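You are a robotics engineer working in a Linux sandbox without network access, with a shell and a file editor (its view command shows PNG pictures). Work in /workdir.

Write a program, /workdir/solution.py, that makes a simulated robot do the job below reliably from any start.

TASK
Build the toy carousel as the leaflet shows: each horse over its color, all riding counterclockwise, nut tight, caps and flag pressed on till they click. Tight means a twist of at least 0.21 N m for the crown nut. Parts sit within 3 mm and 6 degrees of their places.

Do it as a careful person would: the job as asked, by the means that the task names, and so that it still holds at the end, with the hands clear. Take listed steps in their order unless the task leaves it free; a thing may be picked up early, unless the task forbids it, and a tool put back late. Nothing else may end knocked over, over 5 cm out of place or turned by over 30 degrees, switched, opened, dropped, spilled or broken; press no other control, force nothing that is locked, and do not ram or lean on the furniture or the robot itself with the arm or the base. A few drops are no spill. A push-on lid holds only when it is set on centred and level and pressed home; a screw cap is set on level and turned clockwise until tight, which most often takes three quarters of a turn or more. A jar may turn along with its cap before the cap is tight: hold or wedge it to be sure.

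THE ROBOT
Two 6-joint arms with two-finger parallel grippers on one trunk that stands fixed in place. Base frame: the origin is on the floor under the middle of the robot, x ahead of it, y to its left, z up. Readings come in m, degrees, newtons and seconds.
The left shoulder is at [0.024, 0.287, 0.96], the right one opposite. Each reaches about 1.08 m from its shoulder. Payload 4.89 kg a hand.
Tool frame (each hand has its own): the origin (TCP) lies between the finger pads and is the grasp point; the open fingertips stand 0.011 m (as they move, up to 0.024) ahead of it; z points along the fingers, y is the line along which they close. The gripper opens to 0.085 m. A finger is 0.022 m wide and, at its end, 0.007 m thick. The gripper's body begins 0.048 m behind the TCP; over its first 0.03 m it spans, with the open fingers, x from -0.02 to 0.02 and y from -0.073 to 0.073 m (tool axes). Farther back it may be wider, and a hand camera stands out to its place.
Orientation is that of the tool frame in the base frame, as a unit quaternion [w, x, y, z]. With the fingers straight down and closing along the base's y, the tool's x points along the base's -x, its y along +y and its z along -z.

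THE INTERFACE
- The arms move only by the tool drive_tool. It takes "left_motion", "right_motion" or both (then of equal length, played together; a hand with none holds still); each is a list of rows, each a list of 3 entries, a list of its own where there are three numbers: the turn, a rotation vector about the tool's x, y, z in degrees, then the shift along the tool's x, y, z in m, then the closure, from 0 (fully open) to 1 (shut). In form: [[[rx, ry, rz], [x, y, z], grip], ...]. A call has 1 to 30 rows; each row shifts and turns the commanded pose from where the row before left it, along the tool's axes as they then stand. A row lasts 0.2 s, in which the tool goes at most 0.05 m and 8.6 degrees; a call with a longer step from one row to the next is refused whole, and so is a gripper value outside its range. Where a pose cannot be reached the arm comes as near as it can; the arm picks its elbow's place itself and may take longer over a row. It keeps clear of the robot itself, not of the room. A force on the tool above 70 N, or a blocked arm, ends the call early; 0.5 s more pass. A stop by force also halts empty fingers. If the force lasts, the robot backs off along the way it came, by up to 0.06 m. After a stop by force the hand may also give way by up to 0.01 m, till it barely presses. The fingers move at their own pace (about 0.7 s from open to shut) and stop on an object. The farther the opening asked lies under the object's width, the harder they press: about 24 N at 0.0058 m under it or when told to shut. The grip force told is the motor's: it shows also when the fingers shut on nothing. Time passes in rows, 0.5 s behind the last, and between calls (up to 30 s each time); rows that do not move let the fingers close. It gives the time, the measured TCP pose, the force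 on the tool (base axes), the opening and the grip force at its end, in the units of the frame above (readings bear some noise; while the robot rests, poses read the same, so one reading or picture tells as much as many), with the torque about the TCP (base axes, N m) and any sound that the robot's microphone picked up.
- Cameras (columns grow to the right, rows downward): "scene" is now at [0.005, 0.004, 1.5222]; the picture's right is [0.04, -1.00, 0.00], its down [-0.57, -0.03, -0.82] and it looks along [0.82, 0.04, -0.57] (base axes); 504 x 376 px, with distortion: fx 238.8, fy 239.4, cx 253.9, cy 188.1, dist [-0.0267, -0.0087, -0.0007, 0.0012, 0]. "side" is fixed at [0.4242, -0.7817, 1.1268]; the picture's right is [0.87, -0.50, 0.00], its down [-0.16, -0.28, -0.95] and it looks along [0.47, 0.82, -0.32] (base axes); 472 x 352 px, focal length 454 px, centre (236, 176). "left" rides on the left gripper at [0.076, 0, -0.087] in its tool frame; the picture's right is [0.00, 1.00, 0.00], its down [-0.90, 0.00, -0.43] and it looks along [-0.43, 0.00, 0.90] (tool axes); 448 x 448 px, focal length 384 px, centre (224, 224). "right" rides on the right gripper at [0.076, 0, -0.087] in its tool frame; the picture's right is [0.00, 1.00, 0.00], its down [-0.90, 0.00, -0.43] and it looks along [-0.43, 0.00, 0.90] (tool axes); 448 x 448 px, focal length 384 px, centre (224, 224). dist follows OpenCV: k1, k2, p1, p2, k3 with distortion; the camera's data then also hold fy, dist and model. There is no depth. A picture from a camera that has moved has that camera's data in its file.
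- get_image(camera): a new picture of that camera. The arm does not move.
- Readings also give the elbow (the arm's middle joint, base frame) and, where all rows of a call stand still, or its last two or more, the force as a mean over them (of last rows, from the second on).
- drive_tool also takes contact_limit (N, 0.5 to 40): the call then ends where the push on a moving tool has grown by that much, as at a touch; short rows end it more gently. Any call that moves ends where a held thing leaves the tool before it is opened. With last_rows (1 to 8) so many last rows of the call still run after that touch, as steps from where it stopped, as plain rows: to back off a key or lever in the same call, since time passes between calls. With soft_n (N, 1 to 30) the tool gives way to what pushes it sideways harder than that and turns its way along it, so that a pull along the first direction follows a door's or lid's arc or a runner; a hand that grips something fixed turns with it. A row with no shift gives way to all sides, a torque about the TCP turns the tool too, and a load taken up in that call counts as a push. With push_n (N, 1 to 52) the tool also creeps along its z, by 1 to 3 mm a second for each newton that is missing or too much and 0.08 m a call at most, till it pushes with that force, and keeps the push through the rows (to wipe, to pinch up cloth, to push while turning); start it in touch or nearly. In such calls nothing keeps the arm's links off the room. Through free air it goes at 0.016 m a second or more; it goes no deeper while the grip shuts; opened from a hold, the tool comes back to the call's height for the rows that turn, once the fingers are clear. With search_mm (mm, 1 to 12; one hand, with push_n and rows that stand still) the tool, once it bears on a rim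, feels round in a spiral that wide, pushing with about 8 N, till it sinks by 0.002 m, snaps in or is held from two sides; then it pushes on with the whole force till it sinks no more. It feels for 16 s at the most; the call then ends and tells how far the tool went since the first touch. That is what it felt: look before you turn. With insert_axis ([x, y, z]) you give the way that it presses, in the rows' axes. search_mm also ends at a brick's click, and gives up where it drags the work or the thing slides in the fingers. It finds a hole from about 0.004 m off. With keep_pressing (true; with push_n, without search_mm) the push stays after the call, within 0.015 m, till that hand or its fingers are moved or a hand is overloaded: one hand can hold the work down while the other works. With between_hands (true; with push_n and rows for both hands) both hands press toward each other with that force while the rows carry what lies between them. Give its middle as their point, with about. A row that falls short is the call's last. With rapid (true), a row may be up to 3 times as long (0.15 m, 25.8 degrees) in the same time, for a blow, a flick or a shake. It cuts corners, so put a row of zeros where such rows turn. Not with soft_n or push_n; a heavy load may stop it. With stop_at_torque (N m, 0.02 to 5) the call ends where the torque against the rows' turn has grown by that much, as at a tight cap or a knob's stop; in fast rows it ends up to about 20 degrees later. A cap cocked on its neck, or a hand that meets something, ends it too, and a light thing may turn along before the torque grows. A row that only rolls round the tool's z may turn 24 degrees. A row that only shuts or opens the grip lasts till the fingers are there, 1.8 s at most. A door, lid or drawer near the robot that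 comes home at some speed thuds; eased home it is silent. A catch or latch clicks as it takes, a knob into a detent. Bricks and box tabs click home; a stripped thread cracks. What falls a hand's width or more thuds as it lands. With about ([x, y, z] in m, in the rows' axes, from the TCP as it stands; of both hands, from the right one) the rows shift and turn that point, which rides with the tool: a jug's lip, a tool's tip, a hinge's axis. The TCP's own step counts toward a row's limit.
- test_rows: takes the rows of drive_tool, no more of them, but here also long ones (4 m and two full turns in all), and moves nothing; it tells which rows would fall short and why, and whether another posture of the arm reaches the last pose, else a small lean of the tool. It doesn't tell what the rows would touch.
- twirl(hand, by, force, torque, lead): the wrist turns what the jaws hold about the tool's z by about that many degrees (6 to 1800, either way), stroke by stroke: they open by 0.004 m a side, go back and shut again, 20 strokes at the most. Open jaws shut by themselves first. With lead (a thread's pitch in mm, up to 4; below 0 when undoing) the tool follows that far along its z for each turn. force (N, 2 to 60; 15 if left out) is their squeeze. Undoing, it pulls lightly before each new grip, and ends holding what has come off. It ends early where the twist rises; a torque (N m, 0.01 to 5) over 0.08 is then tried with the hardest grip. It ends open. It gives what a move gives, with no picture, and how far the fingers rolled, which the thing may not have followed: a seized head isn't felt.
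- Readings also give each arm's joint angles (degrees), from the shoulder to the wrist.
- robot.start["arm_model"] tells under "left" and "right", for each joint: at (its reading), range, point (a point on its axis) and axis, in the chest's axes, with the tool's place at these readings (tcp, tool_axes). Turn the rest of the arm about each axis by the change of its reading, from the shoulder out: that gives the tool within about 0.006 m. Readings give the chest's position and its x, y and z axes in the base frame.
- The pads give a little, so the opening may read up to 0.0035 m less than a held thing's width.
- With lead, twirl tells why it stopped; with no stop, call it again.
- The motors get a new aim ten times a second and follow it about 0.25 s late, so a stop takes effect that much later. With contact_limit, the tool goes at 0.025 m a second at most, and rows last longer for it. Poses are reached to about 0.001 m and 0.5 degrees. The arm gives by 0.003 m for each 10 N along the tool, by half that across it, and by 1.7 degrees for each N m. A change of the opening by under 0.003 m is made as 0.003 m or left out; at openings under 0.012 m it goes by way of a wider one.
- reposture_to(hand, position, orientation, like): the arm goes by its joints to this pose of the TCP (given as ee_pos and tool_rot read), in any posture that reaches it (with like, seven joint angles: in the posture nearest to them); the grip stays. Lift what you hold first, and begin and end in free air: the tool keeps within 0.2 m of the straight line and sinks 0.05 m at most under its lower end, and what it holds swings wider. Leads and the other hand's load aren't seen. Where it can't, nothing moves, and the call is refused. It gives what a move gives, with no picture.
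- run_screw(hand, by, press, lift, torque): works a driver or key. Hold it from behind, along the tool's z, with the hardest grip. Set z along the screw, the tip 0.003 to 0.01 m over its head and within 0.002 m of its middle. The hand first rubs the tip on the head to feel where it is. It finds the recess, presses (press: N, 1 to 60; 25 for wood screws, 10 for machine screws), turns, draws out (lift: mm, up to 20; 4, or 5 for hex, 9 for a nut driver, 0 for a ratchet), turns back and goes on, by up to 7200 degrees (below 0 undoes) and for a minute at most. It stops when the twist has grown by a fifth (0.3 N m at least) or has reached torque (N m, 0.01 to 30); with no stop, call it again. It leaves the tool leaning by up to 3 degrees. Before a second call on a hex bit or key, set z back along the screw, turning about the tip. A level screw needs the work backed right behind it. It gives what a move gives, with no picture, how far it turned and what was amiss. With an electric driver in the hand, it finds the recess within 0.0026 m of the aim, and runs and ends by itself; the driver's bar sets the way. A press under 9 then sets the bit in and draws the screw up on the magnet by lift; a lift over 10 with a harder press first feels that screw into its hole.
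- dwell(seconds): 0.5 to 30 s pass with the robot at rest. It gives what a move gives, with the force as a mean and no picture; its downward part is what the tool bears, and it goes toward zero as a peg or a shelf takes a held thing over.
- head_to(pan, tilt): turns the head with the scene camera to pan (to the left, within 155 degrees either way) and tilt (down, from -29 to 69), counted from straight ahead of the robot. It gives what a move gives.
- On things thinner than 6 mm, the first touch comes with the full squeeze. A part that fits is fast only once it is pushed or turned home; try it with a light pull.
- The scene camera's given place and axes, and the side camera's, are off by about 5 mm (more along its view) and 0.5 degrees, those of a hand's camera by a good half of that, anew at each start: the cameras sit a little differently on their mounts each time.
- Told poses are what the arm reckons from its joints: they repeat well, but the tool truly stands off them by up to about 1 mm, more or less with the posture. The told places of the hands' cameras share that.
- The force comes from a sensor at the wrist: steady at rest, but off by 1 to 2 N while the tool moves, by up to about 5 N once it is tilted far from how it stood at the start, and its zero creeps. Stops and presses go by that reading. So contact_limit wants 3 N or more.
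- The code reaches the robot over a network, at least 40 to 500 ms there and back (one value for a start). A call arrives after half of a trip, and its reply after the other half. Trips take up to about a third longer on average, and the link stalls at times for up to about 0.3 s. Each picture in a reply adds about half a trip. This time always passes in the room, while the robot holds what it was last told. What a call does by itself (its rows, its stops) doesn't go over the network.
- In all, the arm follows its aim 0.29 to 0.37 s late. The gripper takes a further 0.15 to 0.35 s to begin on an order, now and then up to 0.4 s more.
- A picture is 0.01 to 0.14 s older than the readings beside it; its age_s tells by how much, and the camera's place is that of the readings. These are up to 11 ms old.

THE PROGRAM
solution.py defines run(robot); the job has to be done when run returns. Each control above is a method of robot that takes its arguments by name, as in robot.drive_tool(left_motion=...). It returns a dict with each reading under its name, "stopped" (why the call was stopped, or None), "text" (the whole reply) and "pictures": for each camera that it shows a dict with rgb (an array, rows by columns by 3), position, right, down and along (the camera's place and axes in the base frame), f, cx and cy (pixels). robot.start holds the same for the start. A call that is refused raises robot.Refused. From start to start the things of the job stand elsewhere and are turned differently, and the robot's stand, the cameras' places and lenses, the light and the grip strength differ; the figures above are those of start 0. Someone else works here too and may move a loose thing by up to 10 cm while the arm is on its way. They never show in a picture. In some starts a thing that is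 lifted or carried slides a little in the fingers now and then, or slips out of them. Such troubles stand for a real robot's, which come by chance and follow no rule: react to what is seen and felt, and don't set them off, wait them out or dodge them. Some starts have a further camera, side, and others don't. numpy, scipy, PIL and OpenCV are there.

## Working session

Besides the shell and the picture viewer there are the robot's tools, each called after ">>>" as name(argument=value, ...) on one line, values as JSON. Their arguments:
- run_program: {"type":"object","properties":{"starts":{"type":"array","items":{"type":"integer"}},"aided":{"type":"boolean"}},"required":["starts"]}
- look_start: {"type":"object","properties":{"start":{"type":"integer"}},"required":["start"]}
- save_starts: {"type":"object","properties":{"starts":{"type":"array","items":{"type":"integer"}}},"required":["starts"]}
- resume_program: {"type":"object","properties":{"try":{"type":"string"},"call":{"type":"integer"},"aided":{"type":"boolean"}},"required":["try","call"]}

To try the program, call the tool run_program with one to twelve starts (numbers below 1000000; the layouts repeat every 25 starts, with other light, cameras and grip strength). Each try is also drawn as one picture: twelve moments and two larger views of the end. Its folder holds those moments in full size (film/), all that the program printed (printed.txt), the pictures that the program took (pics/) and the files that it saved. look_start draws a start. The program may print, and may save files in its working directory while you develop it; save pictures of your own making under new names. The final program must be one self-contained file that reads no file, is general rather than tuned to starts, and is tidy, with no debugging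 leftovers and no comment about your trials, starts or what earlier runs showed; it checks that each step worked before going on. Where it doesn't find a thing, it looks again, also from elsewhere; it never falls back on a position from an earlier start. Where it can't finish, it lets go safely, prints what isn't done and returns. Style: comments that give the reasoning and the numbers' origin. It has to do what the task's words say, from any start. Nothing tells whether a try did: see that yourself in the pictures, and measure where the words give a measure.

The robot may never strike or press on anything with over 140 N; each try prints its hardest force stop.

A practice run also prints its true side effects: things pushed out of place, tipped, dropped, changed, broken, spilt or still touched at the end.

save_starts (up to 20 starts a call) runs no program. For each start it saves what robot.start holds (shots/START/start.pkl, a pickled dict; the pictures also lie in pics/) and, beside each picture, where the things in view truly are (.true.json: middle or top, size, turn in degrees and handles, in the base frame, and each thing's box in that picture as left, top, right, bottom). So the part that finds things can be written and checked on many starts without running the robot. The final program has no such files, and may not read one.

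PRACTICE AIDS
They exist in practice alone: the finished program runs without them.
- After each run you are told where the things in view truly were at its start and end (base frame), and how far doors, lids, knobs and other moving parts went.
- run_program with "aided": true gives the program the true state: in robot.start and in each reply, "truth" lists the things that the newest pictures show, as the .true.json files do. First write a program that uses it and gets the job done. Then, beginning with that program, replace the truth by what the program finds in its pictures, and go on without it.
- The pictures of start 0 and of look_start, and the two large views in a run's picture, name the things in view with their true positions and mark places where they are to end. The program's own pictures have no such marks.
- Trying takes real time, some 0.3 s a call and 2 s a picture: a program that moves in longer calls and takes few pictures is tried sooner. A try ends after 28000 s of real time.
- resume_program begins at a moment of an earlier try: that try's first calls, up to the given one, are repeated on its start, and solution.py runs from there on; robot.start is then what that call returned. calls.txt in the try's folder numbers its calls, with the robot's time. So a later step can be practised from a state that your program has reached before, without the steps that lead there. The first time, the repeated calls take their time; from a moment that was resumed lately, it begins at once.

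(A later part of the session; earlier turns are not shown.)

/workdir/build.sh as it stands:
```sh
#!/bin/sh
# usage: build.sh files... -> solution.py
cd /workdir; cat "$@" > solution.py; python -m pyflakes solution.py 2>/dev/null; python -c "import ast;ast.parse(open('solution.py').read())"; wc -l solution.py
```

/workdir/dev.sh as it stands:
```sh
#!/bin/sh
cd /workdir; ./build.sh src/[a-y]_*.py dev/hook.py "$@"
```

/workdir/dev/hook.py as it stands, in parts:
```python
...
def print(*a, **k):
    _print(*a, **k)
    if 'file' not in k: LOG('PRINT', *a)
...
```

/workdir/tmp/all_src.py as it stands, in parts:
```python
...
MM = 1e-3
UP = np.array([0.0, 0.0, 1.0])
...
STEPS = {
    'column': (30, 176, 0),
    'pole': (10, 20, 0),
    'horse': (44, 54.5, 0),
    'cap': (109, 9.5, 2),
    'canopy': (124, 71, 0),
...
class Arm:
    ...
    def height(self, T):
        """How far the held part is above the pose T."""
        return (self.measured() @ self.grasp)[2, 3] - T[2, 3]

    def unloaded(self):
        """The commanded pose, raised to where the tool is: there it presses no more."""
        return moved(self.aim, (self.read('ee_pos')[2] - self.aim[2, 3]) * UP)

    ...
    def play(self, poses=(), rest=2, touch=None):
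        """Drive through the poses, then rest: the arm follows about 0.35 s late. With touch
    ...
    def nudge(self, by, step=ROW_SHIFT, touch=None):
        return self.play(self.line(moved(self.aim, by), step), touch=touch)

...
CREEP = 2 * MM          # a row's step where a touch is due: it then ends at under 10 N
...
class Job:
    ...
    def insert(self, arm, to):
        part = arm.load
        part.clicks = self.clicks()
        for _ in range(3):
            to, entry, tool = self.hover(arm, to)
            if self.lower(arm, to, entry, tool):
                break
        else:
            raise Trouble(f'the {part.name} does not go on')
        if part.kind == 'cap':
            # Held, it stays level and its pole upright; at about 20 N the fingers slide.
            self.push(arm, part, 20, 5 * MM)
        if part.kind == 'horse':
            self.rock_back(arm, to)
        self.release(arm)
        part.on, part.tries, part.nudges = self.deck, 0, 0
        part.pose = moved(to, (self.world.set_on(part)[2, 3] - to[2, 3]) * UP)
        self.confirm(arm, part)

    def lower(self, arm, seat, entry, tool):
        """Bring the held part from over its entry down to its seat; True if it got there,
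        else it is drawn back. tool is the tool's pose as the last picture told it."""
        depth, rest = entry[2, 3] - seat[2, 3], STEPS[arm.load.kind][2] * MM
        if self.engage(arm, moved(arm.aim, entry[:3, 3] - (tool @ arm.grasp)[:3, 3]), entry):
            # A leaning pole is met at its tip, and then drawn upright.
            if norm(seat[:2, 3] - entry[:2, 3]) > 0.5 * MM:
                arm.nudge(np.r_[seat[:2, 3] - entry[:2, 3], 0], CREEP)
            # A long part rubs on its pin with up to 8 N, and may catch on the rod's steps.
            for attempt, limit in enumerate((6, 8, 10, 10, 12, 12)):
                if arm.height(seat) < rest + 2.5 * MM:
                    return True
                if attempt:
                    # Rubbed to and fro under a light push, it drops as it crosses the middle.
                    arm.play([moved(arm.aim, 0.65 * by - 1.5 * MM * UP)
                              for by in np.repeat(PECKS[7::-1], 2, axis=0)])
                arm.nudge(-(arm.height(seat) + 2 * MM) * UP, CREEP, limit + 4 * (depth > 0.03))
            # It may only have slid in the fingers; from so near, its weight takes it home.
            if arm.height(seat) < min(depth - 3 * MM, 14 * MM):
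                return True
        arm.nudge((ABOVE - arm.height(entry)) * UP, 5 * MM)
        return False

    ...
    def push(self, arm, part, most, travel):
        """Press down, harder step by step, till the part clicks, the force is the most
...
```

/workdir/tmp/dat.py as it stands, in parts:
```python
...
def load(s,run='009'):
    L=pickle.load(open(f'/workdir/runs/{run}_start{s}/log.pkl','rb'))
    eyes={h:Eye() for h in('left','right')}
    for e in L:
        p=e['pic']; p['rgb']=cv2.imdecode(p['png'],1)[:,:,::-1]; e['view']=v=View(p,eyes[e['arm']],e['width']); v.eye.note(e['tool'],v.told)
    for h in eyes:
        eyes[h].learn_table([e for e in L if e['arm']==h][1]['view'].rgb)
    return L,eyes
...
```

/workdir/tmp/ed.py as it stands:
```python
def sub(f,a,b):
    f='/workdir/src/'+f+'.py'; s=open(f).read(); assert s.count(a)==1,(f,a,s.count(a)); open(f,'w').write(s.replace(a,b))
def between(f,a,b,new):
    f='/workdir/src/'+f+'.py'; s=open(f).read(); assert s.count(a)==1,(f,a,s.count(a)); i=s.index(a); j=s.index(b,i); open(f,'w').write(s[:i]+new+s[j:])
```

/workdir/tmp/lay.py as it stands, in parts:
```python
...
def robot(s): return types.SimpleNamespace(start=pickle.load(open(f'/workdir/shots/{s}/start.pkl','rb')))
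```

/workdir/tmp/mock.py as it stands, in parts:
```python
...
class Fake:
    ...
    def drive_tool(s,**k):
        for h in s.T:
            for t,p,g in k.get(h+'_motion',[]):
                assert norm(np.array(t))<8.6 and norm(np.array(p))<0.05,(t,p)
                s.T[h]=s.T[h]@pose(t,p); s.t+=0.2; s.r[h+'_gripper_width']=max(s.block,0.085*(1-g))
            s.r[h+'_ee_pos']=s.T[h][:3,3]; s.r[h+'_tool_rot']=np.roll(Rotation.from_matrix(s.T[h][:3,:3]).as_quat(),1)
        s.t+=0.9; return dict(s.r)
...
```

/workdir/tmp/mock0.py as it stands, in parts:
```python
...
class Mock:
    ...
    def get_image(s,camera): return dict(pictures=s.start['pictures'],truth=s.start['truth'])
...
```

```bash
cd /workdir && cmp solution.py final_v4.py; grep -n "STEPS = " -B12 -A12 src/*.py | cut -c1-170; for d in runs/031_start*; do echo $d; awk '/PLAN nut/{p=1} /TIGHTEN/{if(p){print; p=0}} p' $d/dev.txt | grep -v "look#" | cut -c1-150; done
```

```text
src/b_shapes.py-132-
src/b_shapes.py-133-# The discs in their order round the deck, counterclockwise from the deck's -y.
src/b_shapes.py-134-COLOURS = ('pink', 'blue', 'yellow', 'green', 'white')
src/b_shapes.py-135-SEATS = {c: spin(72 * k - 90) @ shift(72 * MM) for k, c in enumerate(COLOURS)}
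src/b_shapes.py-136-RACK_HOLES = [shift(48 * MM * k, 0, 5 * MM) for k in range(-2, 3)]
src/b_shapes.py-137-DECK_TOP = 30 * MM
src/b_shapes.py-138-ROD_OUTLINE = [(3.75, 189, 'gold'), (2.9, 189, 'gold'), (2.9, 204, 'gold'), (2.1, 206, 'gold'),
src/b_shapes.py-139-               (0, 206, None)]
src/b_shapes.py-140-
src/b_shapes.py-141-# The leaflet's steps in their order. For each kind of part: the height of its seat, how far
src/b_shapes.py-142-# above the seat it first meets its pin or hole, and how far above it stops when it is only
src/b_shapes.py-143-# set on (caps and flag are then pressed home, the nut is screwed down).
src/b_shapes.py:144:STEPS = {
src/b_shapes.py-145-    'column': (30, 176, 0),
src/b_shapes.py-146-    'pole': (10, 20, 0),
src/b_shapes.py-147-    'horse': (44, 54.5, 0),
src/b_shapes.py-148-    'cap': (109, 9.5, 2),
src/b_shapes.py-149-    'canopy': (124, 71, 0),
src/b_shapes.py-150-    'nut': (179.4, 26.6, 7.5),
src/b_shapes.py-151-    'flag': (196.3, 9.7, 2),
src/b_shapes.py-152-}
src/b_shapes.py-153-
src/b_shapes.py-154-
src/b_shapes.py-155-def seat_of(kind, disc):
src/b_shapes.py-156-    """A part's place in the deck's frame, over a disc or (None) on the rod. A quarter turn
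runs/031_start122
 929.5 PLAN nut None left cost 3.7  tilt 0/0 0.6s
 942.7   picked w27.7
 947.0     rod [-0.4  0.4 -0. ]
 953.3     down4 free h 17.6 xy-entry [ 0.3 -0.2] xy-seat [ 0.3 -0.2] F [ 0.3 -0.5  0.6]
 955.6     down6 touch h 8.2 xy-entry [ 0.1 -0. ] xy-seat [ 0.1 -0. ] F [ 0.3 -0.2  2. ]
 958.4 TIGHTEN nut
runs/031_start123
 922.0 PLAN nut None right cost 4.2  tilt 0/0 0.5s
 943.7   picked w27.4
 947.5     rod [-0.4  0.2  0. ]
 949.7     rod [-0.4  0.2  0. ]
 956.7     down4 free h 19.2 xy-entry [-0.1 -0.3] xy-seat [-0.1 -0.3] F [-0.1 -0.1  0.1]
 959.4     down6 touch h 7.9 xy-entry [ 0.3 -0. ] xy-seat [ 0.3 -0. ] F [-0.9 -0.1  1.3]
 962.5 TIGHTEN nut
runs/031_start124
1196.3 PLAN nut None left cost 3.7  tilt 0/0 0.7s
1213.5   picked w27.3
1217.6     rod [-0.1  0.6 -0. ]
1220.4     rod [-0.2  0.6 -0. ]
1228.1     down4 free h 17.1 xy-entry [ 0.5 -0. ] xy-seat [ 0.5 -0. ] F [ 0.3  0.4 -0.8]
1230.7     down6 touch h 8.1 xy-entry [0.4 0. ] xy-seat [0.4 0. ] F [0.7 0.8 0.5]
1234.3 TIGHTEN nut
runs/031_start125
 996.4 PLAN nut None left cost 3.7  tilt 0/0 0.4s
1009.9   picked w27.1
1014.0     rod [-0.3 -0.2  0. ]
1020.7     down4 free h 17.9 xy-entry [0.3 0.2] xy-seat [0.3 0.2] F [ 0.2  0.4 -0.5]
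1023.0     down6 touch h 8.2 xy-entry [-0.  -0.1] xy-seat [-0.  -0.1] F [-0.2 -0.2  0.7]
1026.0 TIGHTEN nut
runs/031_start126
 911.7 PLAN nut None left cost 3.7  tilt 0/0 0.5s
 925.5   picked w28.1
 929.3     rod [0.6 0.  0.2]
 935.7     down4 free h 18.5 xy-entry [ 0.4 -0.1] xy-seat [ 0.4 -0.1] F [-0.1  0.5  0.2]
 937.8     down6 touch h 8.2 xy-entry [0.5 0. ] xy-seat [0.5 0. ] F [-0.1 -0.5  0.5]
 940.8 TIGHTEN nut
runs/031_start127
1053.9 PLAN nut None left cost 4.0  tilt 8/8 0.6s
1069.3   picked w28.2
1073.6     rod [-0.5  0.2 -0.1]
1081.1     down4 free h 18.9 xy-entry [-0.8  0.2] xy-seat [-0.8  0.2] F [ 0.6 -0.1  0. ]
1083.9     down6 touch h 8.1 xy-entry [-0.2 -0.1] xy-seat [-0.2 -0.1] F [-0.1 -0.5  1.3]
1087.4 TIGHTEN nut
runs/031_start128
 929.1 PLAN nut None left cost 3.7  tilt 0/0 0.3s
 941.4   picked w27.5
 945.1     rod [0.1 0.2 0.1]
 951.4     down4 free h 18.1 xy-entry [-0.2  0.6] xy-seat [-0.2  0.6] F [-0.4  0.2 -0.4]
 953.8     down6 touch h 8.3 xy-entry [-0.1  0.1] xy-seat [-0.1  0.1] F [-1.1 -0.1  1.2]
 956.9 TIGHTEN nut
runs/031_start129
1117.3 PLAN nut None left cost 4.2  tilt 8/8 0.7s
1132.0   picked w28.0
1136.8     rod [-0.7  0.4 -0.1]
1144.1     down4 free h 19.2 xy-entry [0.7 0.1] xy-seat [0.7 0.1] F [ 0.4 -0.7 -0.4]
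1146.8     down6 touch h 8.1 xy-entry [ 0.3 -0.2] xy-seat [ 0.3 -0.2] F [ 0.3 -1.   0.3]
1150.2 TIGHTEN nut
runs/031_start130
 967.3 PLAN nut None left cost 4.0  tilt 8/8 0.4s
 981.8   picked w27.3
 985.4     rod [-0.1 -0.1  0.1]
 987.5     rod [-0.  -0.1  0.1]
 994.2     down4 free h 17.3 xy-entry [ 0.1 -0.7] xy-seat [ 0.1 -0.7] F [-0.2 -0.7 -0.4]
 996.2     down6 touch h 9.5 xy-entry [0.1 0.1] xy-seat [0.1 0.1] F [-0.3 -1.8 -0.2]
 999.4 TIGHTEN nut
runs/031_start131
 894.1 PLAN nut None left cost 4.0  tilt 8/8 0.3s
 907.1   picked w27.3
 911.3     rod [0.2 0.4 0.1]
 917.6     down4 free h 17.9 xy-entry [ 0.2 -0.4] xy-seat [ 0.2 -0.4] F [ 1.2 -0.1 -0.3]
 919.5     down6 touch h 8.2 xy-entry [ 0.2 -0.5] xy-seat [ 0.2 -0.5] F [ 1.6 -0.3  0.2]
 922.3 TIGHTEN nut
runs/031_start132
1022.9 PLAN nut None left cost 4.0  tilt 8/7 0.7s
1037.6   picked w28.0
1042.2     rod [0.3 0.3 0.1]
1049.1     down4 free h 18.8 xy-entry [1.1 0.2] xy-seat [1.1 0.2] F [-0.3 -0.4  0.6]
1051.6     down6 touch h 8.2 xy-entry [ 0.9 -0.6] xy-seat [ 0.9 -0.6] F [-1.  -0.1  2.3]
1054.8 TIGHTEN nut
runs/031_start133
 880.1 PLAN nut None left cost 3.7  tilt 0/0 0.6s
 892.8   picked w27.7
 896.6     rod [0.4 0.2 0.1]
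 902.7     down4 free h 19.2 xy-entry [0.1 0.3] xy-seat [0.1 0.3] F [-0.5 -0.6 -0.8]
 904.8     down6 touch h 8.5 xy-entry [-0.1 -0.2] xy-seat [-0.1 -0.2] F [-0.6 -0.1 -0.3]
 907.5 TIGHTEN nut
```

```bash
cd /workdir && grep -n "^RELEASE\|^ROOM\|^NUT" -A3 src/*.py | cut -c1-170; cat > tmp/probe.py <<'EOF'
import numpy as np
from scipy.spatial.transform import Rotation
def run(robot):
    r = robot.start
    R = Rotation.from_quat(np.roll(r['right_tool_rot'], -1)).as_matrix()
    def show(tag, r):
        print(tag, r['right_ee_pos'], r['right_wrist_force'], r['right_gripper_width'], r['stopped'], [l for l in r['text'].split('\n') if 'heard' in l])
        t = robot.get_image(camera='right').get('truth') or []
        print('   ', [(a['name'][-5:], a['centre'], a['yaw'], a['tilt']) for a in t if any(k in a['name'] for k in ('deck', 'nut'))], [a['tilt'] for a in t if 'carousel horse' in a['name']])
    def go(by, n, grip, rest=2, **k):
        return robot.drive_tool(right_motion=[[[0, 0, 0], list(R.T @ np.array(by) / 1000 / n), grip]] * n + [[[0, 0, 0], [0, 0, 0], grip]] * rest, **k)
    show('down', go((0, 0, -8), 4, 1, contact_limit=6))
    show('open', robot.drive_tool(right_motion=[[[0, 0, 0], [0, 0, 0], 1 - 37 / 85]]))
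    show('up', go((0, 0, 40), 4, 1 - 37 / 85))
EOF
cp tmp/probe.py solution.py
```

```text
src/b_shapes.py:193:NUT = Shape(
src/b_shapes.py-194-    [Turned([(0, 0, 'dark'), (4.05, 0, 'gold'), (10, 0, 'gold'), (10, 2.5, 'gold'),
src/b_shapes.py-195-             (13.5, 2.5, 'gold'), (13.5, 12.6, 'gold'), (4.05, 12.6, 'dark'), (0, 12.6, None)])],
src/b_shapes.py-196-    [ring_of_balls(7.5, 6.3, 6.3, 8)], is_round=True)
--
src/e_plan.py:34:ROOM = 14 * MM          # the fingers go down this much wider than the part (or half that),
src/e_plan.py:35:RELEASE = 9 * MM        # and let go by this much
src/e_plan.py-36-STEEPEST = 56           # degrees from straight down; beyond it the wrist nears the table
src/e_plan.py-37-SLANT = 0.55            # the sine of how far the closing line may be off level
src/e_plan.py-38-HEADINGS = np.arange(0, 360, 10.0)
```

>>> resume_program(try="032_start140", call=458, aided=true)

```text
start 140: the program ran to its end; ended at 1017 s after 6 calls; force stops 0; side effects: none; picture: runs/044_start140/film.png
truly, at the start (base frame, m): carousel deck middle [0.859, -0.056, 0.843], turned 80.0 degrees; center column middle [0.639, 0.121, 0.792], turned 146.0 degrees; horse pole middle [1.012, -0.275, 0.799], turned 148.0 degrees; carousel horse middle [0.633, -0.205, 0.772], turned -121.0 degrees; horse pole middle [0.987, -0.316, 0.799], turned 148.0 degrees; carousel horse middle [0.752, -0.288, 0.772], turned -106.0 degrees; horse pole middle [0.962, -0.356, 0.799], turned 148.0 degrees; carousel horse middle [0.691, -0.41, 0.772], turned 91.0 degrees; horse pole middle [0.937, -0.397, 0.799], turned 148.0 degrees; carousel horse middle [0.744, -0.399, 0.772], turned -91.0 degrees; horse pole middle [0.912, -0.438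, 0.799], turned 148.0 degrees; carousel horse middle [0.841, -0.272, 0.772], turned 98.0 degrees; striped canopy middle [0.845, 0.271, 0.768], turned -97.0 degrees; pole cap middle [0.646, 0.029, 0.748], turned -84.0 degrees; pole cap middle [0.646, -0.275, 0.748], turned -66.0 degrees; pole cap middle [0.646, -0.408, 0.748], turned 33.0 degrees
truly, at the end (base frame, m): carousel deck middle [0.859, -0.056, 0.843], turned 80.0 degrees; center column middle [0.858, -0.055, 0.822], turned 123.0 degrees; horse pole middle [0.795, -0.088, 0.804], turned 156.0 degrees; carousel horse middle [0.93, -0.067, 0.816], turned 80.0 degrees; carousel horse middle [0.891, 0.008, 0.816], turned 152.0 degrees; horse pole middle [0.87, -0.127, 0.804], turned 177.0 degrees; carousel horse middle [0.808, -0.005, 0.816], turned -135.0 degrees; carousel horse middle [0.794, -0.088, 0.816], turned -63.0 degrees; carousel horse middle [0.87, -0.127, 0.816], turned 9.0 degrees; striped canopy middle [0.859, -0.055, 0.892], turned -120.0 degrees; pole cap middle [0.795, -0.088, 0.857], turned 20.0 degrees; pole cap middle [0.87, -0.127, 0.857], turned -134.0 degrees; crown nut middle [0.859, -0.056, 0.934], turned 72.0 degrees; carousel flag middle [0.714, 0.1, 0.749], turned 91.0 degrees; leaflet middle [1.133, 0.11, 0.873], turned -87.0 degrees; pole block middle [0.962, -0.356, 0.752], turned -122.0 degrees
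down [0.856, -0.0574, 0.9548] [-0.5, 0.5, 0.1] 0.0276 None []
    [(' deck', [0.859, -0.056, 0.843], 80.0, 0), ('n nut', [0.858, -0.057, 0.937], 72.0, 0)] [0, 0, 0, 0, 0]
open [0.856, -0.0574, 0.9549] [-0.6, 0.6, 0.6] 0.0369 None []
    [(' deck', [0.859, -0.056, 0.843], 80.0, 0), ('n nut', [0.859, -0.056, 0.934], 72.0, 0)] [0, 0, 0, 0, 0]
up [0.8559, -0.0575, 0.9948] [-0.6, 0.2, 0.5] 0.0369 None []
    [(' deck', [0.859, -0.056, 0.843], 80.0, 0), ('n nut', [0.859, -0.056, 0.934], 72.0, 0)] [0, 0, 0, 0, 0]
```

```bash
cd /workdir && cp final_v4.py solution.py
```

```text
(no output)
```

```bash
cd /workdir && rm -rf src_v9 && cp -r src src_v9 && cd tmp && python - <<'EOF'
from ed import *
sub('g_job', """        depth, rest = entry[2, 3] - seat[2, 3], STEPS[arm.load.kind][2] * MM
""", """        depth, rest = entry[2, 3] - seat[2, 3], STEPS[arm.load.kind][2] * MM
        # A thread that takes hold of a held nut jolts the carousel, so the nut drops onto it.
        end = rest + 3.5 * MM if arm.load.kind == 'nut' else -2 * MM
""")
sub('g_job', """                if arm.height(seat) < rest + 2.5 * MM:
""", """                if arm.height(seat) < max(rest, end) + 2.5 * MM:
""")
sub('g_job', """                arm.nudge(-(arm.height(seat) + 2 * MM) * UP, CREEP, limit + 4 * (depth > 0.03))
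""", """                arm.nudge((end - arm.height(seat)) * UP, CREEP, limit + 4 * (depth > 0.03))
""")
sub('g_job', """            self.push(arm, part, 20, 5 * MM)
""", """            self.push(arm, part, 20, 5 * MM)
            if not part.fast:       # let go under load, it could catch before it is home
                arm.play([arm.unloaded()])
""")
EOF
cd .. && diff -r src src_v9; ./dev.sh
```

```text
diff -r src/g_job.py src_v9/g_job.py
354,355d353
<             if not part.fast:       # let go under load, it could catch before it is home
<                 arm.play([arm.unloaded()])
367,368d364
<         # A thread that takes hold of a held nut jolts the carousel, so the nut drops onto it.
<         end = rest + 3.5 * MM if arm.load.kind == 'nut' else -2 * MM
375c371
<                 if arm.height(seat) < max(rest, end) + 2.5 * MM:
---
>                 if arm.height(seat) < rest + 2.5 * MM:
381c377
<                 arm.nudge((end - arm.height(seat)) * UP, CREEP, limit + 4 * (depth > 0.03))
---
>                 arm.nudge(-(arm.height(seat) + 2 * MM) * UP, CREEP, limit + 4 * (depth > 0.03))
2482 solution.py
```

>>> run_program(starts=[146,147,148,149,150,151,152,153,154,155,156,157], aided=true)

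```text
start 146: the program ran to its end; ended at 1263 s after 546 calls; force stops 0; side effects: none; picture: runs/045_start146/film.png
truly, at the start (base frame, m): carousel deck middle [0.816, 0.059, 0.843], turned -91.0 degrees; center column middle [0.638, 0.256, 0.792], turned -21.0 degrees; horse pole middle [0.925, -0.144, 0.799], turned 176.0 degrees; carousel horse middle [0.748, -0.204, 0.772], turned -93.0 degrees; horse pole middle [0.922, -0.192, 0.799], turned 176.0 degrees; carousel horse middle [0.768, -0.108, 0.772], turned -112.0 degrees; horse pole middle [0.918, -0.24, 0.799], turned 176.0 degrees; carousel horse middle [0.789, -0.346, 0.772], turned 111.0 degrees; horse pole middle [0.915, -0.288, 0.799], turned 176.0 degrees; carousel horse middle [0.835, -0.365, 0.772], turned -86.0 degrees; horse pole middle [0.912, -0.335, 0.799], turned 176.0 degrees; carousel horse middle [0.854, -0.154, 0.772], turned 97.0 degrees; striped canopy middle [0.847, 0.364, 0.768], turned 84.0 degrees; pole cap middle [0.629, -0.091, 0.748], turned 173.0 degrees; pole cap middle [0.666, 0.021, 0.748], turned -26.0 degrees; pole cap middle [0.644, -0.223, 0.748], turned 104.0 degrees
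truly, at the end (base frame, m): carousel deck middle [0.815, 0.06, 0.843], turned -91.0 degrees; center column middle [0.815, 0.06, 0.822], turned -39.0 degrees; horse pole middle [0.744, 0.06, 0.804], turned -140.0 degrees; carousel horse middle [0.744, 0.06, 0.816], turned -91.0 degrees; horse pole middle [0.793, -0.009, 0.804], turned -179.0 degrees; carousel horse middle [0.793, -0.009, 0.816], turned -19.0 degrees; horse pole middle [0.794, 0.128, 0.804], turned -132.0 degrees; horse pole middle [0.873, 0.017, 0.804], turned -176.0 degrees; carousel horse middle [0.874, 0.101, 0.816], turned 125.0 degrees; carousel horse middle [0.794, 0.128, 0.816], turned -163.0 degrees; striped canopy middle [0.816, 0.059, 0.892], turned 53.0 degrees; crown nut middle [0.815, 0.06, 0.926], turned 20.0 degrees; carousel flag middle [0.815, 0.051, 0.958], turned -91.0 degrees
Trouble: the flag has moved too far in the fingers

start 147: the program ran to its end; ended at 1460 s after 557 calls; force stops 0; side effects: none; picture: runs/045_start147/film.png
truly, at the start (base frame, m): carousel deck middle [0.837, 0.077, 0.843], turned -86.0 degrees; center column middle [0.657, 0.414, 0.792], turned 50.0 degrees; horse pole middle [0.953, -0.074, 0.799], turned 174.0 degrees; carousel horse middle [0.698, -0.113, 0.772], turned -61.0 degrees; horse pole middle [0.948, -0.122, 0.799], turned 174.0 degrees; carousel horse middle [0.802, -0.107, 0.772], turned -113.0 degrees; horse pole middle [0.943, -0.169, 0.799], turned 174.0 degrees; carousel horse middle [0.777, -0.278, 0.772], turned 106.0 degrees; horse pole middle [0.938, -0.217, 0.799], turned 174.0 degrees; carousel horse middle [0.824, -0.299, 0.772], turned -90.0 degrees; horse pole middle [0.932, -0.265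, 0.799], turned 174.0 degrees; carousel horse middle [0.866, -0.107, 0.772], turned 83.0 degrees; striped canopy middle [0.828, 0.445, 0.768], turned 95.0 degrees; pole cap middle [0.701, -0.232, 0.748], turned -122.0 degrees; pole cap middle [0.876, -0.352, 0.748], turned 22.0 degrees; pole cap middle [0.856, -0.233, 0.748], turned -12.0 degrees
truly, at the end (base frame, m): carousel deck middle [0.836, 0.077, 0.843], turned -86.0 degrees; carousel horse middle [0.764, 0.072, 0.816], turned -86.0 degrees; carousel horse middle [0.819, 0.007, 0.816], turned -14.0 degrees; carousel horse middle [0.898, 0.039, 0.816], turned 58.0 degrees; carousel horse middle [0.809, 0.144, 0.816], turned -158.0 degrees; striped canopy middle [0.836, 0.077, 0.892], turned 74.0 degrees; crown nut middle [0.836, 0.077, 0.926], turned 66.0 degrees; carousel flag middle [0.837, 0.069, 0.958], turned -86.0 degrees
Trouble: the flag has moved too far in the fingers

start 148: the program ran to its end; ended at 1314 s after 534 calls; force stops 0; side effects: none; picture: runs/045_start148/film.png
truly, at the start (base frame, m): carousel deck middle [0.861, -0.116, 0.843], turned 8.0 degrees; center column middle [0.632, -0.187, 0.792], turned -174.0 degrees; horse pole middle [0.953, -0.292, 0.799], turned -154.0 degrees; carousel horse middle [0.693, -0.343, 0.772], turned -59.0 degrees; horse pole middle [0.975, -0.335, 0.799], turned -154.0 degrees; carousel horse middle [0.862, -0.294, 0.772], turned -103.0 degrees; horse pole middle [0.996, -0.378, 0.799], turned -154.0 degrees; carousel horse middle [0.787, -0.336, 0.772], turned 87.0 degrees; horse pole middle [1.017, -0.421, 0.799], turned -154.0 degrees; carousel horse middle [0.845, -0.509, 0.772], turned -95.0 degrees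; horse pole middle [1.038, -0.464, 0.799], turned -154.0 degrees; carousel horse middle [0.794, -0.448, 0.772], turned 94.0 degrees; striped canopy middle [0.854, 0.244, 0.768], turned 114.0 degrees; pole cap middle [0.662, -0.062, 0.748], turned 59.0 degrees; pole cap middle [0.704, -0.225, 0.748], turned -77.0 degrees; pole cap middle [0.72, -0.467, 0.748], turned -5.0 degrees
truly, at the end (base frame, m): carousel deck middle [0.861, -0.116, 0.843], turned 8.0 degrees; center column middle [0.861, -0.117, 0.822], turned -178.0 degrees; horse pole middle [0.932, -0.129, 0.804], turned -130.0 degrees; carousel horse middle [0.871, -0.187, 0.816], turned 8.0 degrees; carousel horse middle [0.933, -0.129, 0.816], turned 80.0 degrees; horse pole middle [0.871, -0.188, 0.804], turned -132.0 degrees; carousel horse middle [0.895, -0.052, 0.817], turned 152.0 degrees; horse pole middle [0.811, -0.065, 0.804], turned -137.0 degrees; carousel horse middle [0.811, -0.065, 0.816], turned -136.0 degrees; horse pole middle [0.797, -0.148, 0.804], turned -133.0 degrees; carousel horse middle [0.797, -0.148, 0.816], turned -65.0 degrees; striped canopy middle [0.861, -0.116, 0.892], turned 71.0 degrees; crown nut middle [0.861, -0.116, 0.926], turned -101.0 degrees; carousel flag middle [0.87, -0.115, 0.958], turned 8.0 degrees

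start 149: the program ran to its end; ended at 1295 s after 535 calls; force stops 0; side effects: none; picture: runs/045_start149/film.png
truly, at the start (base frame, m): carousel deck middle [0.812, 0.1, 0.843], turned -90.0 degrees; center column middle [0.648, -0.039, 0.792], turned -166.0 degrees; horse pole middle [0.92, -0.102, 0.799], turned 179.0 degrees; carousel horse middle [0.765, -0.103, 0.772], turned -87.0 degrees; horse pole middle [0.919, -0.15, 0.799], turned 179.0 degrees; carousel horse middle [0.843, -0.081, 0.772], turned -83.0 degrees; horse pole middle [0.918, -0.198, 0.799], turned 179.0 degrees; carousel horse middle [0.728, -0.182, 0.772], turned 89.0 degrees; horse pole middle [0.918, -0.246, 0.799], turned 179.0 degrees; carousel horse middle [0.802, -0.317, 0.772], turned -94.0 degrees; horse pole middle [0.917, -0.294, 0.799], turned 179.0 degrees; carousel horse middle [0.83, -0.203, 0.772], turned 97.0 degrees; striped canopy middle [0.803, 0.349, 0.768], turned 92.0 degrees; pole cap middle [0.803, -0.04, 0.748], turned -143.0 degrees; pole cap middle [0.672, 0.058, 0.748], turned 81.0 degrees; pole cap middle [0.762, -0.266, 0.748], turned 25.0 degrees
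truly, at the end (base frame, m): carousel deck middle [0.812, 0.1, 0.843], turned -90.0 degrees; center column middle [0.812, 0.099, 0.822], turned -137.0 degrees; carousel horse middle [0.739, 0.099, 0.816], turned -90.0 degrees; horse pole middle [0.74, 0.099, 0.804], turned -140.0 degrees; carousel horse middle [0.79, 0.03, 0.816], turned -18.0 degrees; horse pole middle [0.79, 0.031, 0.804], turned -154.0 degrees; carousel horse middle [0.871, 0.058, 0.816], turned 54.0 degrees; carousel horse middle [0.87, 0.143, 0.816], turned 128.0 degrees; carousel horse middle [0.789, 0.168, 0.816], turned -162.0 degrees; striped canopy middle [0.811, 0.099, 0.892], turned 81.0 degrees; crown nut middle [0.812, 0.1, 0.926], turned -38.0 degrees; carousel flag middle [0.812, 0.091, 0.958], turned -90.0 degrees

start 150: the program ran to its end; ended at 1216 s after 526 calls; force stops 0; side effects: none; picture: runs/045_start150/film.png
truly, at the start (base frame, m): carousel deck middle [0.801, 0.078, 0.843], turned -92.0 degrees; center column middle [0.646, 0.474, 0.792], turned -134.0 degrees; horse pole middle [0.914, -0.098, 0.799], turned -175.0 degrees; carousel horse middle [0.68, -0.13, 0.772], turned -66.0 degrees; horse pole middle [0.918, -0.146, 0.799], turned -175.0 degrees; carousel horse middle [0.732, -0.097, 0.772], turned -91.0 degrees; horse pole middle [0.922, -0.194, 0.799], turned -175.0 degrees; carousel horse middle [0.636, -0.227, 0.772], turned 95.0 degrees; horse pole middle [0.926, -0.241, 0.799], turned -175.0 degrees; carousel horse middle [0.806, -0.315, 0.772], turned -94.0 degrees; horse pole middle [0.93, -0.289, 0.799], turned -175.0 degrees; carousel horse middle [0.851, -0.123, 0.772], turned 117.0 degrees; striped canopy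 middle [0.877, 0.377, 0.768], turned 86.0 degrees; pole cap middle [0.733, -0.265, 0.748], turned -81.0 degrees; pole cap middle [1.055, -0.149, 0.748], turned 108.0 degrees; pole cap middle [0.746, -0.224, 0.748], turned -113.0 degrees
truly, at the end (base frame, m): carousel deck middle [0.801, 0.078, 0.843], turned -92.0 degrees; center column middle [0.8, 0.078, 0.822], turned -174.0 degrees; carousel horse middle [0.729, 0.08, 0.816], turned -92.0 degrees; horse pole middle [0.858, 0.034, 0.804], turned -107.0 degrees; carousel horse middle [0.777, 0.01, 0.816], turned -20.0 degrees; carousel horse middle [0.858, 0.034, 0.816], turned 52.0 degrees; horse pole middle [0.777, 0.01, 0.804], turned -161.0 degrees; carousel horse middle [0.861, 0.119, 0.816], turned 124.0 degrees; horse pole middle [0.729, 0.08, 0.804], turned -153.0 degrees; carousel horse middle [0.78, 0.148, 0.816], turned -163.0 degrees; striped canopy middle [0.801, 0.078, 0.892], turned 64.0 degrees; pole cap middle [0.777, 0.01, 0.857], turned 110.0 degrees; crown nut middle [0.801, 0.078, 0.926], turned 76.0 degrees; carousel flag middle [0.8, 0.069, 0.958], turned -92.0 degrees

start 151: the program ran to its end; ended at 1181 s after 514 calls; force stops 0; side effects: none; picture: runs/045_start151/film.png
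truly, at the start (base frame, m): carousel deck middle [0.785, 0.063, 0.843], turned 97.0 degrees; center column middle [0.626, 0.147, 0.792], turned 76.0 degrees; horse pole middle [0.938, -0.179, 0.799], turned 170.0 degrees; carousel horse middle [0.703, -0.122, 0.772], turned -104.0 degrees; horse pole middle [0.93, -0.226, 0.799], turned 170.0 degrees; carousel horse middle [0.949, -0.082, 0.772], turned -89.0 degrees; horse pole middle [0.921, -0.273, 0.799], turned 170.0 degrees; carousel horse middle [0.759, -0.214, 0.772], turned 67.0 degrees; horse pole middle [0.913, -0.32, 0.799], turned 170.0 degrees; carousel horse middle [0.841, -0.35, 0.772], turned -75.0 degrees; horse pole middle [0.905, -0.368, 0.799], turned 170.0 degrees; carousel horse middle [0.854, -0.205, 0.772], turned 86.0 degrees; striped canopy middle [0.858, 0.371, 0.768], turned -88.0 degrees; pole cap middle [0.998, -0.191, 0.748], turned -93.0 degrees; pole cap middle [0.751, -0.107, 0.748], turned 102.0 degrees; pole cap middle [0.807, -0.28, 0.748], turned 58.0 degrees
truly, at the end (base frame, m): carousel deck middle [0.785, 0.063, 0.843], turned 97.0 degrees; center column middle [0.785, 0.063, 0.822], turned 77.0 degrees; carousel horse middle [0.856, 0.073, 0.816], turned 97.0 degrees; horse pole middle [0.733, 0.013, 0.804], turned -177.0 degrees; carousel horse middle [0.798, 0.134, 0.816], turned 170.0 degrees; horse pole middle [0.798, 0.134, 0.804], turned -148.0 degrees; carousel horse middle [0.721, 0.097, 0.816], turned -118.0 degrees; horse pole middle [0.816, -0.002, 0.804], turned 175.0 degrees; carousel horse middle [0.733, 0.013, 0.816], turned -47.0 degrees; horse pole middle [0.856, 0.072, 0.804], turned -143.0 degrees; carousel horse middle [0.816, -0.002, 0.816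], turned 25.0 degrees; striped canopy middle [0.785, 0.063, 0.892], turned -102.0 degrees; crown nut middle [0.785, 0.063, 0.926], turned -57.0 degrees; carousel flag middle [0.784, 0.071, 0.958], turned 97.0 degrees

start 152: the program ran to its end; ended at 1259 s after 539 calls; force stops 0; side effects: none; picture: runs/045_start152/film.png
truly, at the start (base frame, m): carousel deck middle [0.848, 0.045, 0.843], turned 0.0 degrees; center column middle [0.651, 0.037, 0.792], turned 39.0 degrees; horse pole middle [0.928, -0.139, 0.799], turned 179.0 degrees; carousel horse middle [0.704, -0.144, 0.772], turned -106.0 degrees; horse pole middle [0.927, -0.187, 0.799], turned 179.0 degrees; carousel horse middle [0.808, -0.132, 0.772], turned -96.0 degrees; horse pole middle [0.926, -0.235, 0.799], turned 179.0 degrees; carousel horse middle [0.739, -0.263, 0.772], turned 76.0 degrees; horse pole middle [0.925, -0.283, 0.799], turned 179.0 degrees; carousel horse middle [0.803, -0.35, 0.772], turned -81.0 degrees; horse pole middle [0.924, -0.331, 0.799], turned 179.0 degrees; carousel horse middle [0.864, -0.293, 0.772], turned 69.0 degrees; striped canopy middle [0.826, 0.373, 0.768], turned 115.0 degrees; pole cap middle [0.652, -0.055, 0.748], turned -124.0 degrees; pole cap middle [0.636, -0.338, 0.748], turned -84.0 degrees; pole cap middle [0.989, -0.094, 0.748], turned 178.0 degrees
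truly, at the end (base frame, m): carousel deck middle [0.847, 0.045, 0.843], turned 1.0 degrees; center column middle [0.847, 0.045, 0.822], turned 35.0 degrees; carousel horse middle [0.848, -0.027, 0.816], turned 1.0 degrees; horse pole middle [0.779, 0.022, 0.804], turned -153.0 degrees; carousel horse middle [0.916, 0.024, 0.816], turned 73.0 degrees; horse pole middle [0.848, -0.027, 0.804], turned -149.0 degrees; carousel horse middle [0.805, 0.103, 0.816], turned -143.0 degrees; carousel horse middle [0.779, 0.022, 0.816], turned -72.0 degrees; striped canopy middle [0.847, 0.045, 0.892], turned 85.0 degrees; crown nut middle [0.847, 0.045, 0.926], turned 19.0 degrees; carousel flag middle [0.855, 0.045, 0.958], turned -3.0 degrees
Trouble: the fingers missed the nut

start 153: the program ran to its end; ended at 1337 s after 556 calls; force stops 0; side effects: none; picture: runs/045_start153/film.png
truly, at the start (base frame, m): carousel deck middle [0.807, 0.089, 0.843], turned -76.0 degrees; center column middle [0.693, 0.315, 0.792], turned -60.0 degrees; horse pole middle [0.937, -0.101, 0.799], turned 168.0 degrees; carousel horse middle [0.633, -0.065, 0.772], turned -65.0 degrees; horse pole middle [0.927, -0.148, 0.799], turned 168.0 degrees; carousel horse middle [0.745, -0.098, 0.772], turned -62.0 degrees; horse pole middle [0.916, -0.195, 0.799], turned 168.0 degrees; carousel horse middle [0.778, -0.188, 0.772], turned 130.0 degrees; horse pole middle [0.906, -0.241, 0.799], turned 168.0 degrees; carousel horse middle [0.823, -0.304, 0.772], turned -101.0 degrees; horse pole middle [0.896, -0.288, 0.799], turned 168.0 degrees; carousel horse middle [0.838, -0.201, 0.772], turned 93.0 degrees; striped canopy middle [0.856, 0.355, 0.768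], turned -175.0 degrees; pole cap middle [0.596, 0.014, 0.748], turned -162.0 degrees; pole cap middle [0.665, -0.281, 0.748], turned 1.0 degrees; pole cap middle [0.604, 0.075, 0.748], turned 20.0 degrees
truly, at the end (base frame, m): carousel deck middle [0.807, 0.089, 0.843], turned -77.0 degrees; center column middle [0.806, 0.089, 0.822], turned -71.0 degrees; horse pole middle [0.737, 0.072, 0.804], turned -137.0 degrees; carousel horse middle [0.737, 0.072, 0.816], turned -77.0 degrees; carousel horse middle [0.801, 0.018, 0.816], turned -4.0 degrees; horse pole middle [0.801, 0.018, 0.804], turned -177.0 degrees; carousel horse middle [0.874, 0.062, 0.816], turned 67.0 degrees; carousel horse middle [0.853, 0.145, 0.816], turned 139.0 degrees; carousel horse middle [0.769, 0.151, 0.816], turned -149.0 degrees; striped canopy middle [0.807, 0.09, 0.892], turned 158.0 degrees; crown nut middle [0.807, 0.089, 0.926], turned 44.0 degrees; carousel flag middle [0.809, 0.081, 0.958], turned -75.0 degrees
Trouble: the flag has moved too far in the fingers

start 154: the program ran to its end; ended at 1327 s after 552 calls; force stops 0; side effects: none; picture: runs/045_start154/film.png
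truly, at the start (base frame, m): carousel deck middle [0.843, -0.029, 0.843], turned -110.0 degrees; center column middle [0.672, 0.181, 0.792], turned -110.0 degrees; horse pole middle [0.892, -0.226, 0.799], turned -178.0 degrees; carousel horse middle [0.759, -0.301, 0.772], turned -110.0 degrees; horse pole middle [0.894, -0.274, 0.799], turned -178.0 degrees; carousel horse middle [0.82, -0.234, 0.772], turned -60.0 degrees; horse pole middle [0.895, -0.322, 0.799], turned -178.0 degrees; carousel horse middle [0.683, -0.304, 0.772], turned 132.0 degrees; horse pole middle [0.897, -0.37, 0.799], turned -178.0 degrees; carousel horse middle [0.814, -0.479, 0.772], turned -82.0 degrees; horse pole middle [0.899, -0.418, 0.799], turned -178.0 degrees; carousel horse middle [0.957, -0.25, 0.772], turned 78.0 degrees; striped canopy middle [0.852, 0.266, 0.768], turned 158.0 degrees; pole cap middle [0.743, -0.392, 0.748], turned -71.0 degrees; pole cap middle [0.674, -0.384, 0.748], turned 112.0 degrees; pole cap middle [0.68, -0.204, 0.748], turned 75.0 degrees
truly, at the end (base frame, m): carousel deck middle [0.841, -0.027, 0.843], turned -109.0 degrees; center column middle [0.841, -0.026, 0.822], turned -110.0 degrees; horse pole middle [0.91, -0.005, 0.804], turned -112.0 degrees; carousel horse middle [0.773, -0.004, 0.816], turned -109.0 degrees; horse pole middle [0.883, -0.086, 0.804], turned -174.0 degrees; carousel horse middle [0.798, -0.085, 0.816], turned -37.0 degrees; carousel horse middle [0.883, -0.086, 0.816], turned 35.0 degrees; horse pole middle [0.798, -0.084, 0.804], turned -169.0 degrees; carousel horse middle [0.909, -0.006, 0.816], turned 106.0 degrees; horse pole middle [0.773, -0.004, 0.804], turned -149.0 degrees; carousel horse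 middle [0.842, 0.045, 0.816], turned 178.0 degrees; striped canopy middle [0.841, -0.027, 0.892], turned 133.0 degrees; carousel flag middle [0.838, -0.035, 0.958], turned -109.0 degrees

start 155: the program ran to its end; ended at 1343 s after 548 calls; force stops 0; side effects: none; picture: runs/045_start155/film.png
truly, at the start (base frame, m): carousel deck middle [0.824, -0.011, 0.843], turned 4.0 degrees; center column middle [0.645, 0.341, 0.792], turned 3.0 degrees; horse pole middle [0.957, -0.212, 0.799], turned -179.0 degrees; carousel horse middle [0.789, -0.235, 0.772], turned -109.0 degrees; horse pole middle [0.957, -0.26, 0.799], turned -179.0 degrees; carousel horse middle [0.905, -0.214, 0.772], turned -97.0 degrees; horse pole middle [0.958, -0.308, 0.799], turned -179.0 degrees; carousel horse middle [0.693, -0.231, 0.772], turned 112.0 degrees; horse pole middle [0.959, -0.356, 0.799], turned -179.0 degrees; carousel horse middle [0.722, -0.357, 0.772], turned -58.0 degrees; horse pole middle [0.96, -0.404, 0.799], turned -179.0 degrees; carousel horse middle [0.826, -0.342, 0.772], turned 74.0 degrees; striped canopy middle [0.835, 0.32, 0.768], turned -3.0 degrees; pole cap middle [0.67, -0.447, 0.748], turned -132.0 degrees; pole cap middle [0.677, -0.109, 0.748], turned 85.0 degrees; pole cap middle [0.65, -0.348, 0.748], turned -110.0 degrees
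truly, at the end (base frame, m): carousel deck middle [0.824, -0.011, 0.843], turned 4.0 degrees; center column middle [0.824, -0.011, 0.822], turned -33.0 degrees; carousel horse middle [0.829, -0.083, 0.816], turned 4.0 degrees; horse pole middle [0.829, -0.083, 0.804], turned -147.0 degrees; carousel horse middle [0.778, 0.044, 0.816], turned -141.0 degrees; horse pole middle [0.757, -0.038, 0.804], turned -148.0 degrees; carousel horse middle [0.757, -0.038, 0.816], turned -68.0 degrees; striped canopy middle [0.825, -0.011, 0.892], turned -29.0 degrees; crown nut middle [0.824, -0.011, 0.926], turned 152.0 degrees; carousel flag middle [0.833, -0.011, 0.958], turned 0.0 degrees

start 156: the program ran to its end; ended at 1478 s after 636 calls; force stops 0; side effects: none; picture: runs/045_start156/film.png
truly, at the start (base frame, m): carousel deck middle [0.834, -0.021, 0.843], turned -86.0 degrees; center column middle [0.665, 0.029, 0.792], turned -111.0 degrees; horse pole middle [0.911, -0.211, 0.799], turned 175.0 degrees; carousel horse middle [0.759, -0.239, 0.772], turned -125.0 degrees; horse pole middle [0.906, -0.258, 0.799], turned 175.0 degrees; carousel horse middle [0.835, -0.208, 0.772], turned -85.0 degrees; horse pole middle [0.902, -0.306, 0.799], turned 175.0 degrees; carousel horse middle [0.629, -0.267, 0.772], turned 95.0 degrees; horse pole middle [0.897, -0.354, 0.799], turned 175.0 degrees; carousel horse middle [0.817, -0.419, 0.772], turned -116.0 degrees; horse pole middle [0.893, -0.402, 0.799], turned 175.0 degrees; carousel horse middle [0.831, -0.324, 0.772], turned 97.0 degrees; striped canopy middle [0.848, 0.259, 0.768], turned -97.0 degrees; pole cap middle [0.685, -0.345, 0.748], turned 129.0 degrees; pole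 cap middle [0.625, -0.181, 0.748], turned -87.0 degrees; pole cap middle [1.102, -0.221, 0.748], turned -130.0 degrees
truly, at the end (base frame, m): carousel deck middle [0.833, -0.02, 0.843], turned -86.0 degrees; horse pole middle [0.761, -0.026, 0.804], turned -167.0 degrees; carousel horse middle [0.761, -0.026, 0.816], turned -86.0 degrees; carousel horse middle [0.816, -0.09, 0.816], turned -14.0 degrees; carousel horse middle [0.805, 0.046, 0.816], turned -158.0 degrees; striped canopy middle [0.832, -0.02, 0.892], turned -126.0 degrees; crown nut middle [0.833, -0.02, 0.926], turned -51.0 degrees; carousel flag middle [0.834, -0.029, 0.958], turned -83.0 degrees
Trouble: the yellow horse slipped out of the fingers
Trouble: the cap slipped out of the fingers
Trouble: the fingers missed the cap

start 157: the program ran to its end; ended at 1209 s after 532 calls; force stops 0; side effects: none; picture: runs/045_start157/film.png
truly, at the start (base frame, m): carousel deck middle [0.85, 0.014, 0.843], turned -78.0 degrees; center column middle [0.716, 0.188, 0.792], turned 111.0 degrees; horse pole middle [0.91, -0.206, 0.799], turned -150.0 degrees; carousel horse middle [0.705, -0.255, 0.772], turned -95.0 degrees; horse pole middle [0.934, -0.248, 0.799], turned -150.0 degrees; carousel horse middle [0.821, -0.197, 0.772], turned -64.0 degrees; horse pole middle [0.957, -0.29, 0.799], turned -150.0 degrees; carousel horse middle [0.761, -0.398, 0.772], turned 126.0 degrees; horse pole middle [0.981, -0.331, 0.799], turned -150.0 degrees; carousel horse middle [0.853, -0.416, 0.772], turned -85.0 degrees; horse pole middle [1.005, -0.373, 0.799], turned -150.0 degrees; carousel horse middle [0.77, -0.273, 0.772], turned 88.0 degrees; striped canopy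 middle [0.791, 0.359, 0.768], turned 166.0 degrees; pole cap middle [0.637, -0.345, 0.748], turned 79.0 degrees; pole cap middle [0.689, -0.185, 0.748], turned -67.0 degrees; pole cap middle [0.962, -0.439, 0.748], turned 41.0 degrees
truly, at the end (base frame, m): carousel deck middle [0.832, 0.015, 0.843], turned -79.0 degrees; center column middle [0.831, 0.015, 0.822], turned 108.0 degrees; carousel horse middle [0.762, 0.001, 0.816], turned -79.0 degrees; carousel horse middle [0.824, -0.056, 0.816], turned -7.0 degrees; horse pole middle [0.824, -0.056, 0.804], turned -136.0 degrees; carousel horse middle [0.898, -0.015, 0.816], turned 65.0 degrees; carousel horse middle [0.88, 0.068, 0.816], turned 137.0 degrees; horse pole middle [0.761, 0.001, 0.804], turned -129.0 degrees; carousel horse middle [0.796, 0.078, 0.817], turned -150.0 degrees; striped canopy middle [0.832, 0.015, 0.892], turned 143.0 degrees; pole cap middle [0.824, -0.056, 0.857], turned -11.0 degrees; crown nut middle [0.832, 0.015, 0.926], turned 104.0 degrees; carousel flag middle [0.833, 0.007, 0.958], turned -80.0 degrees
```

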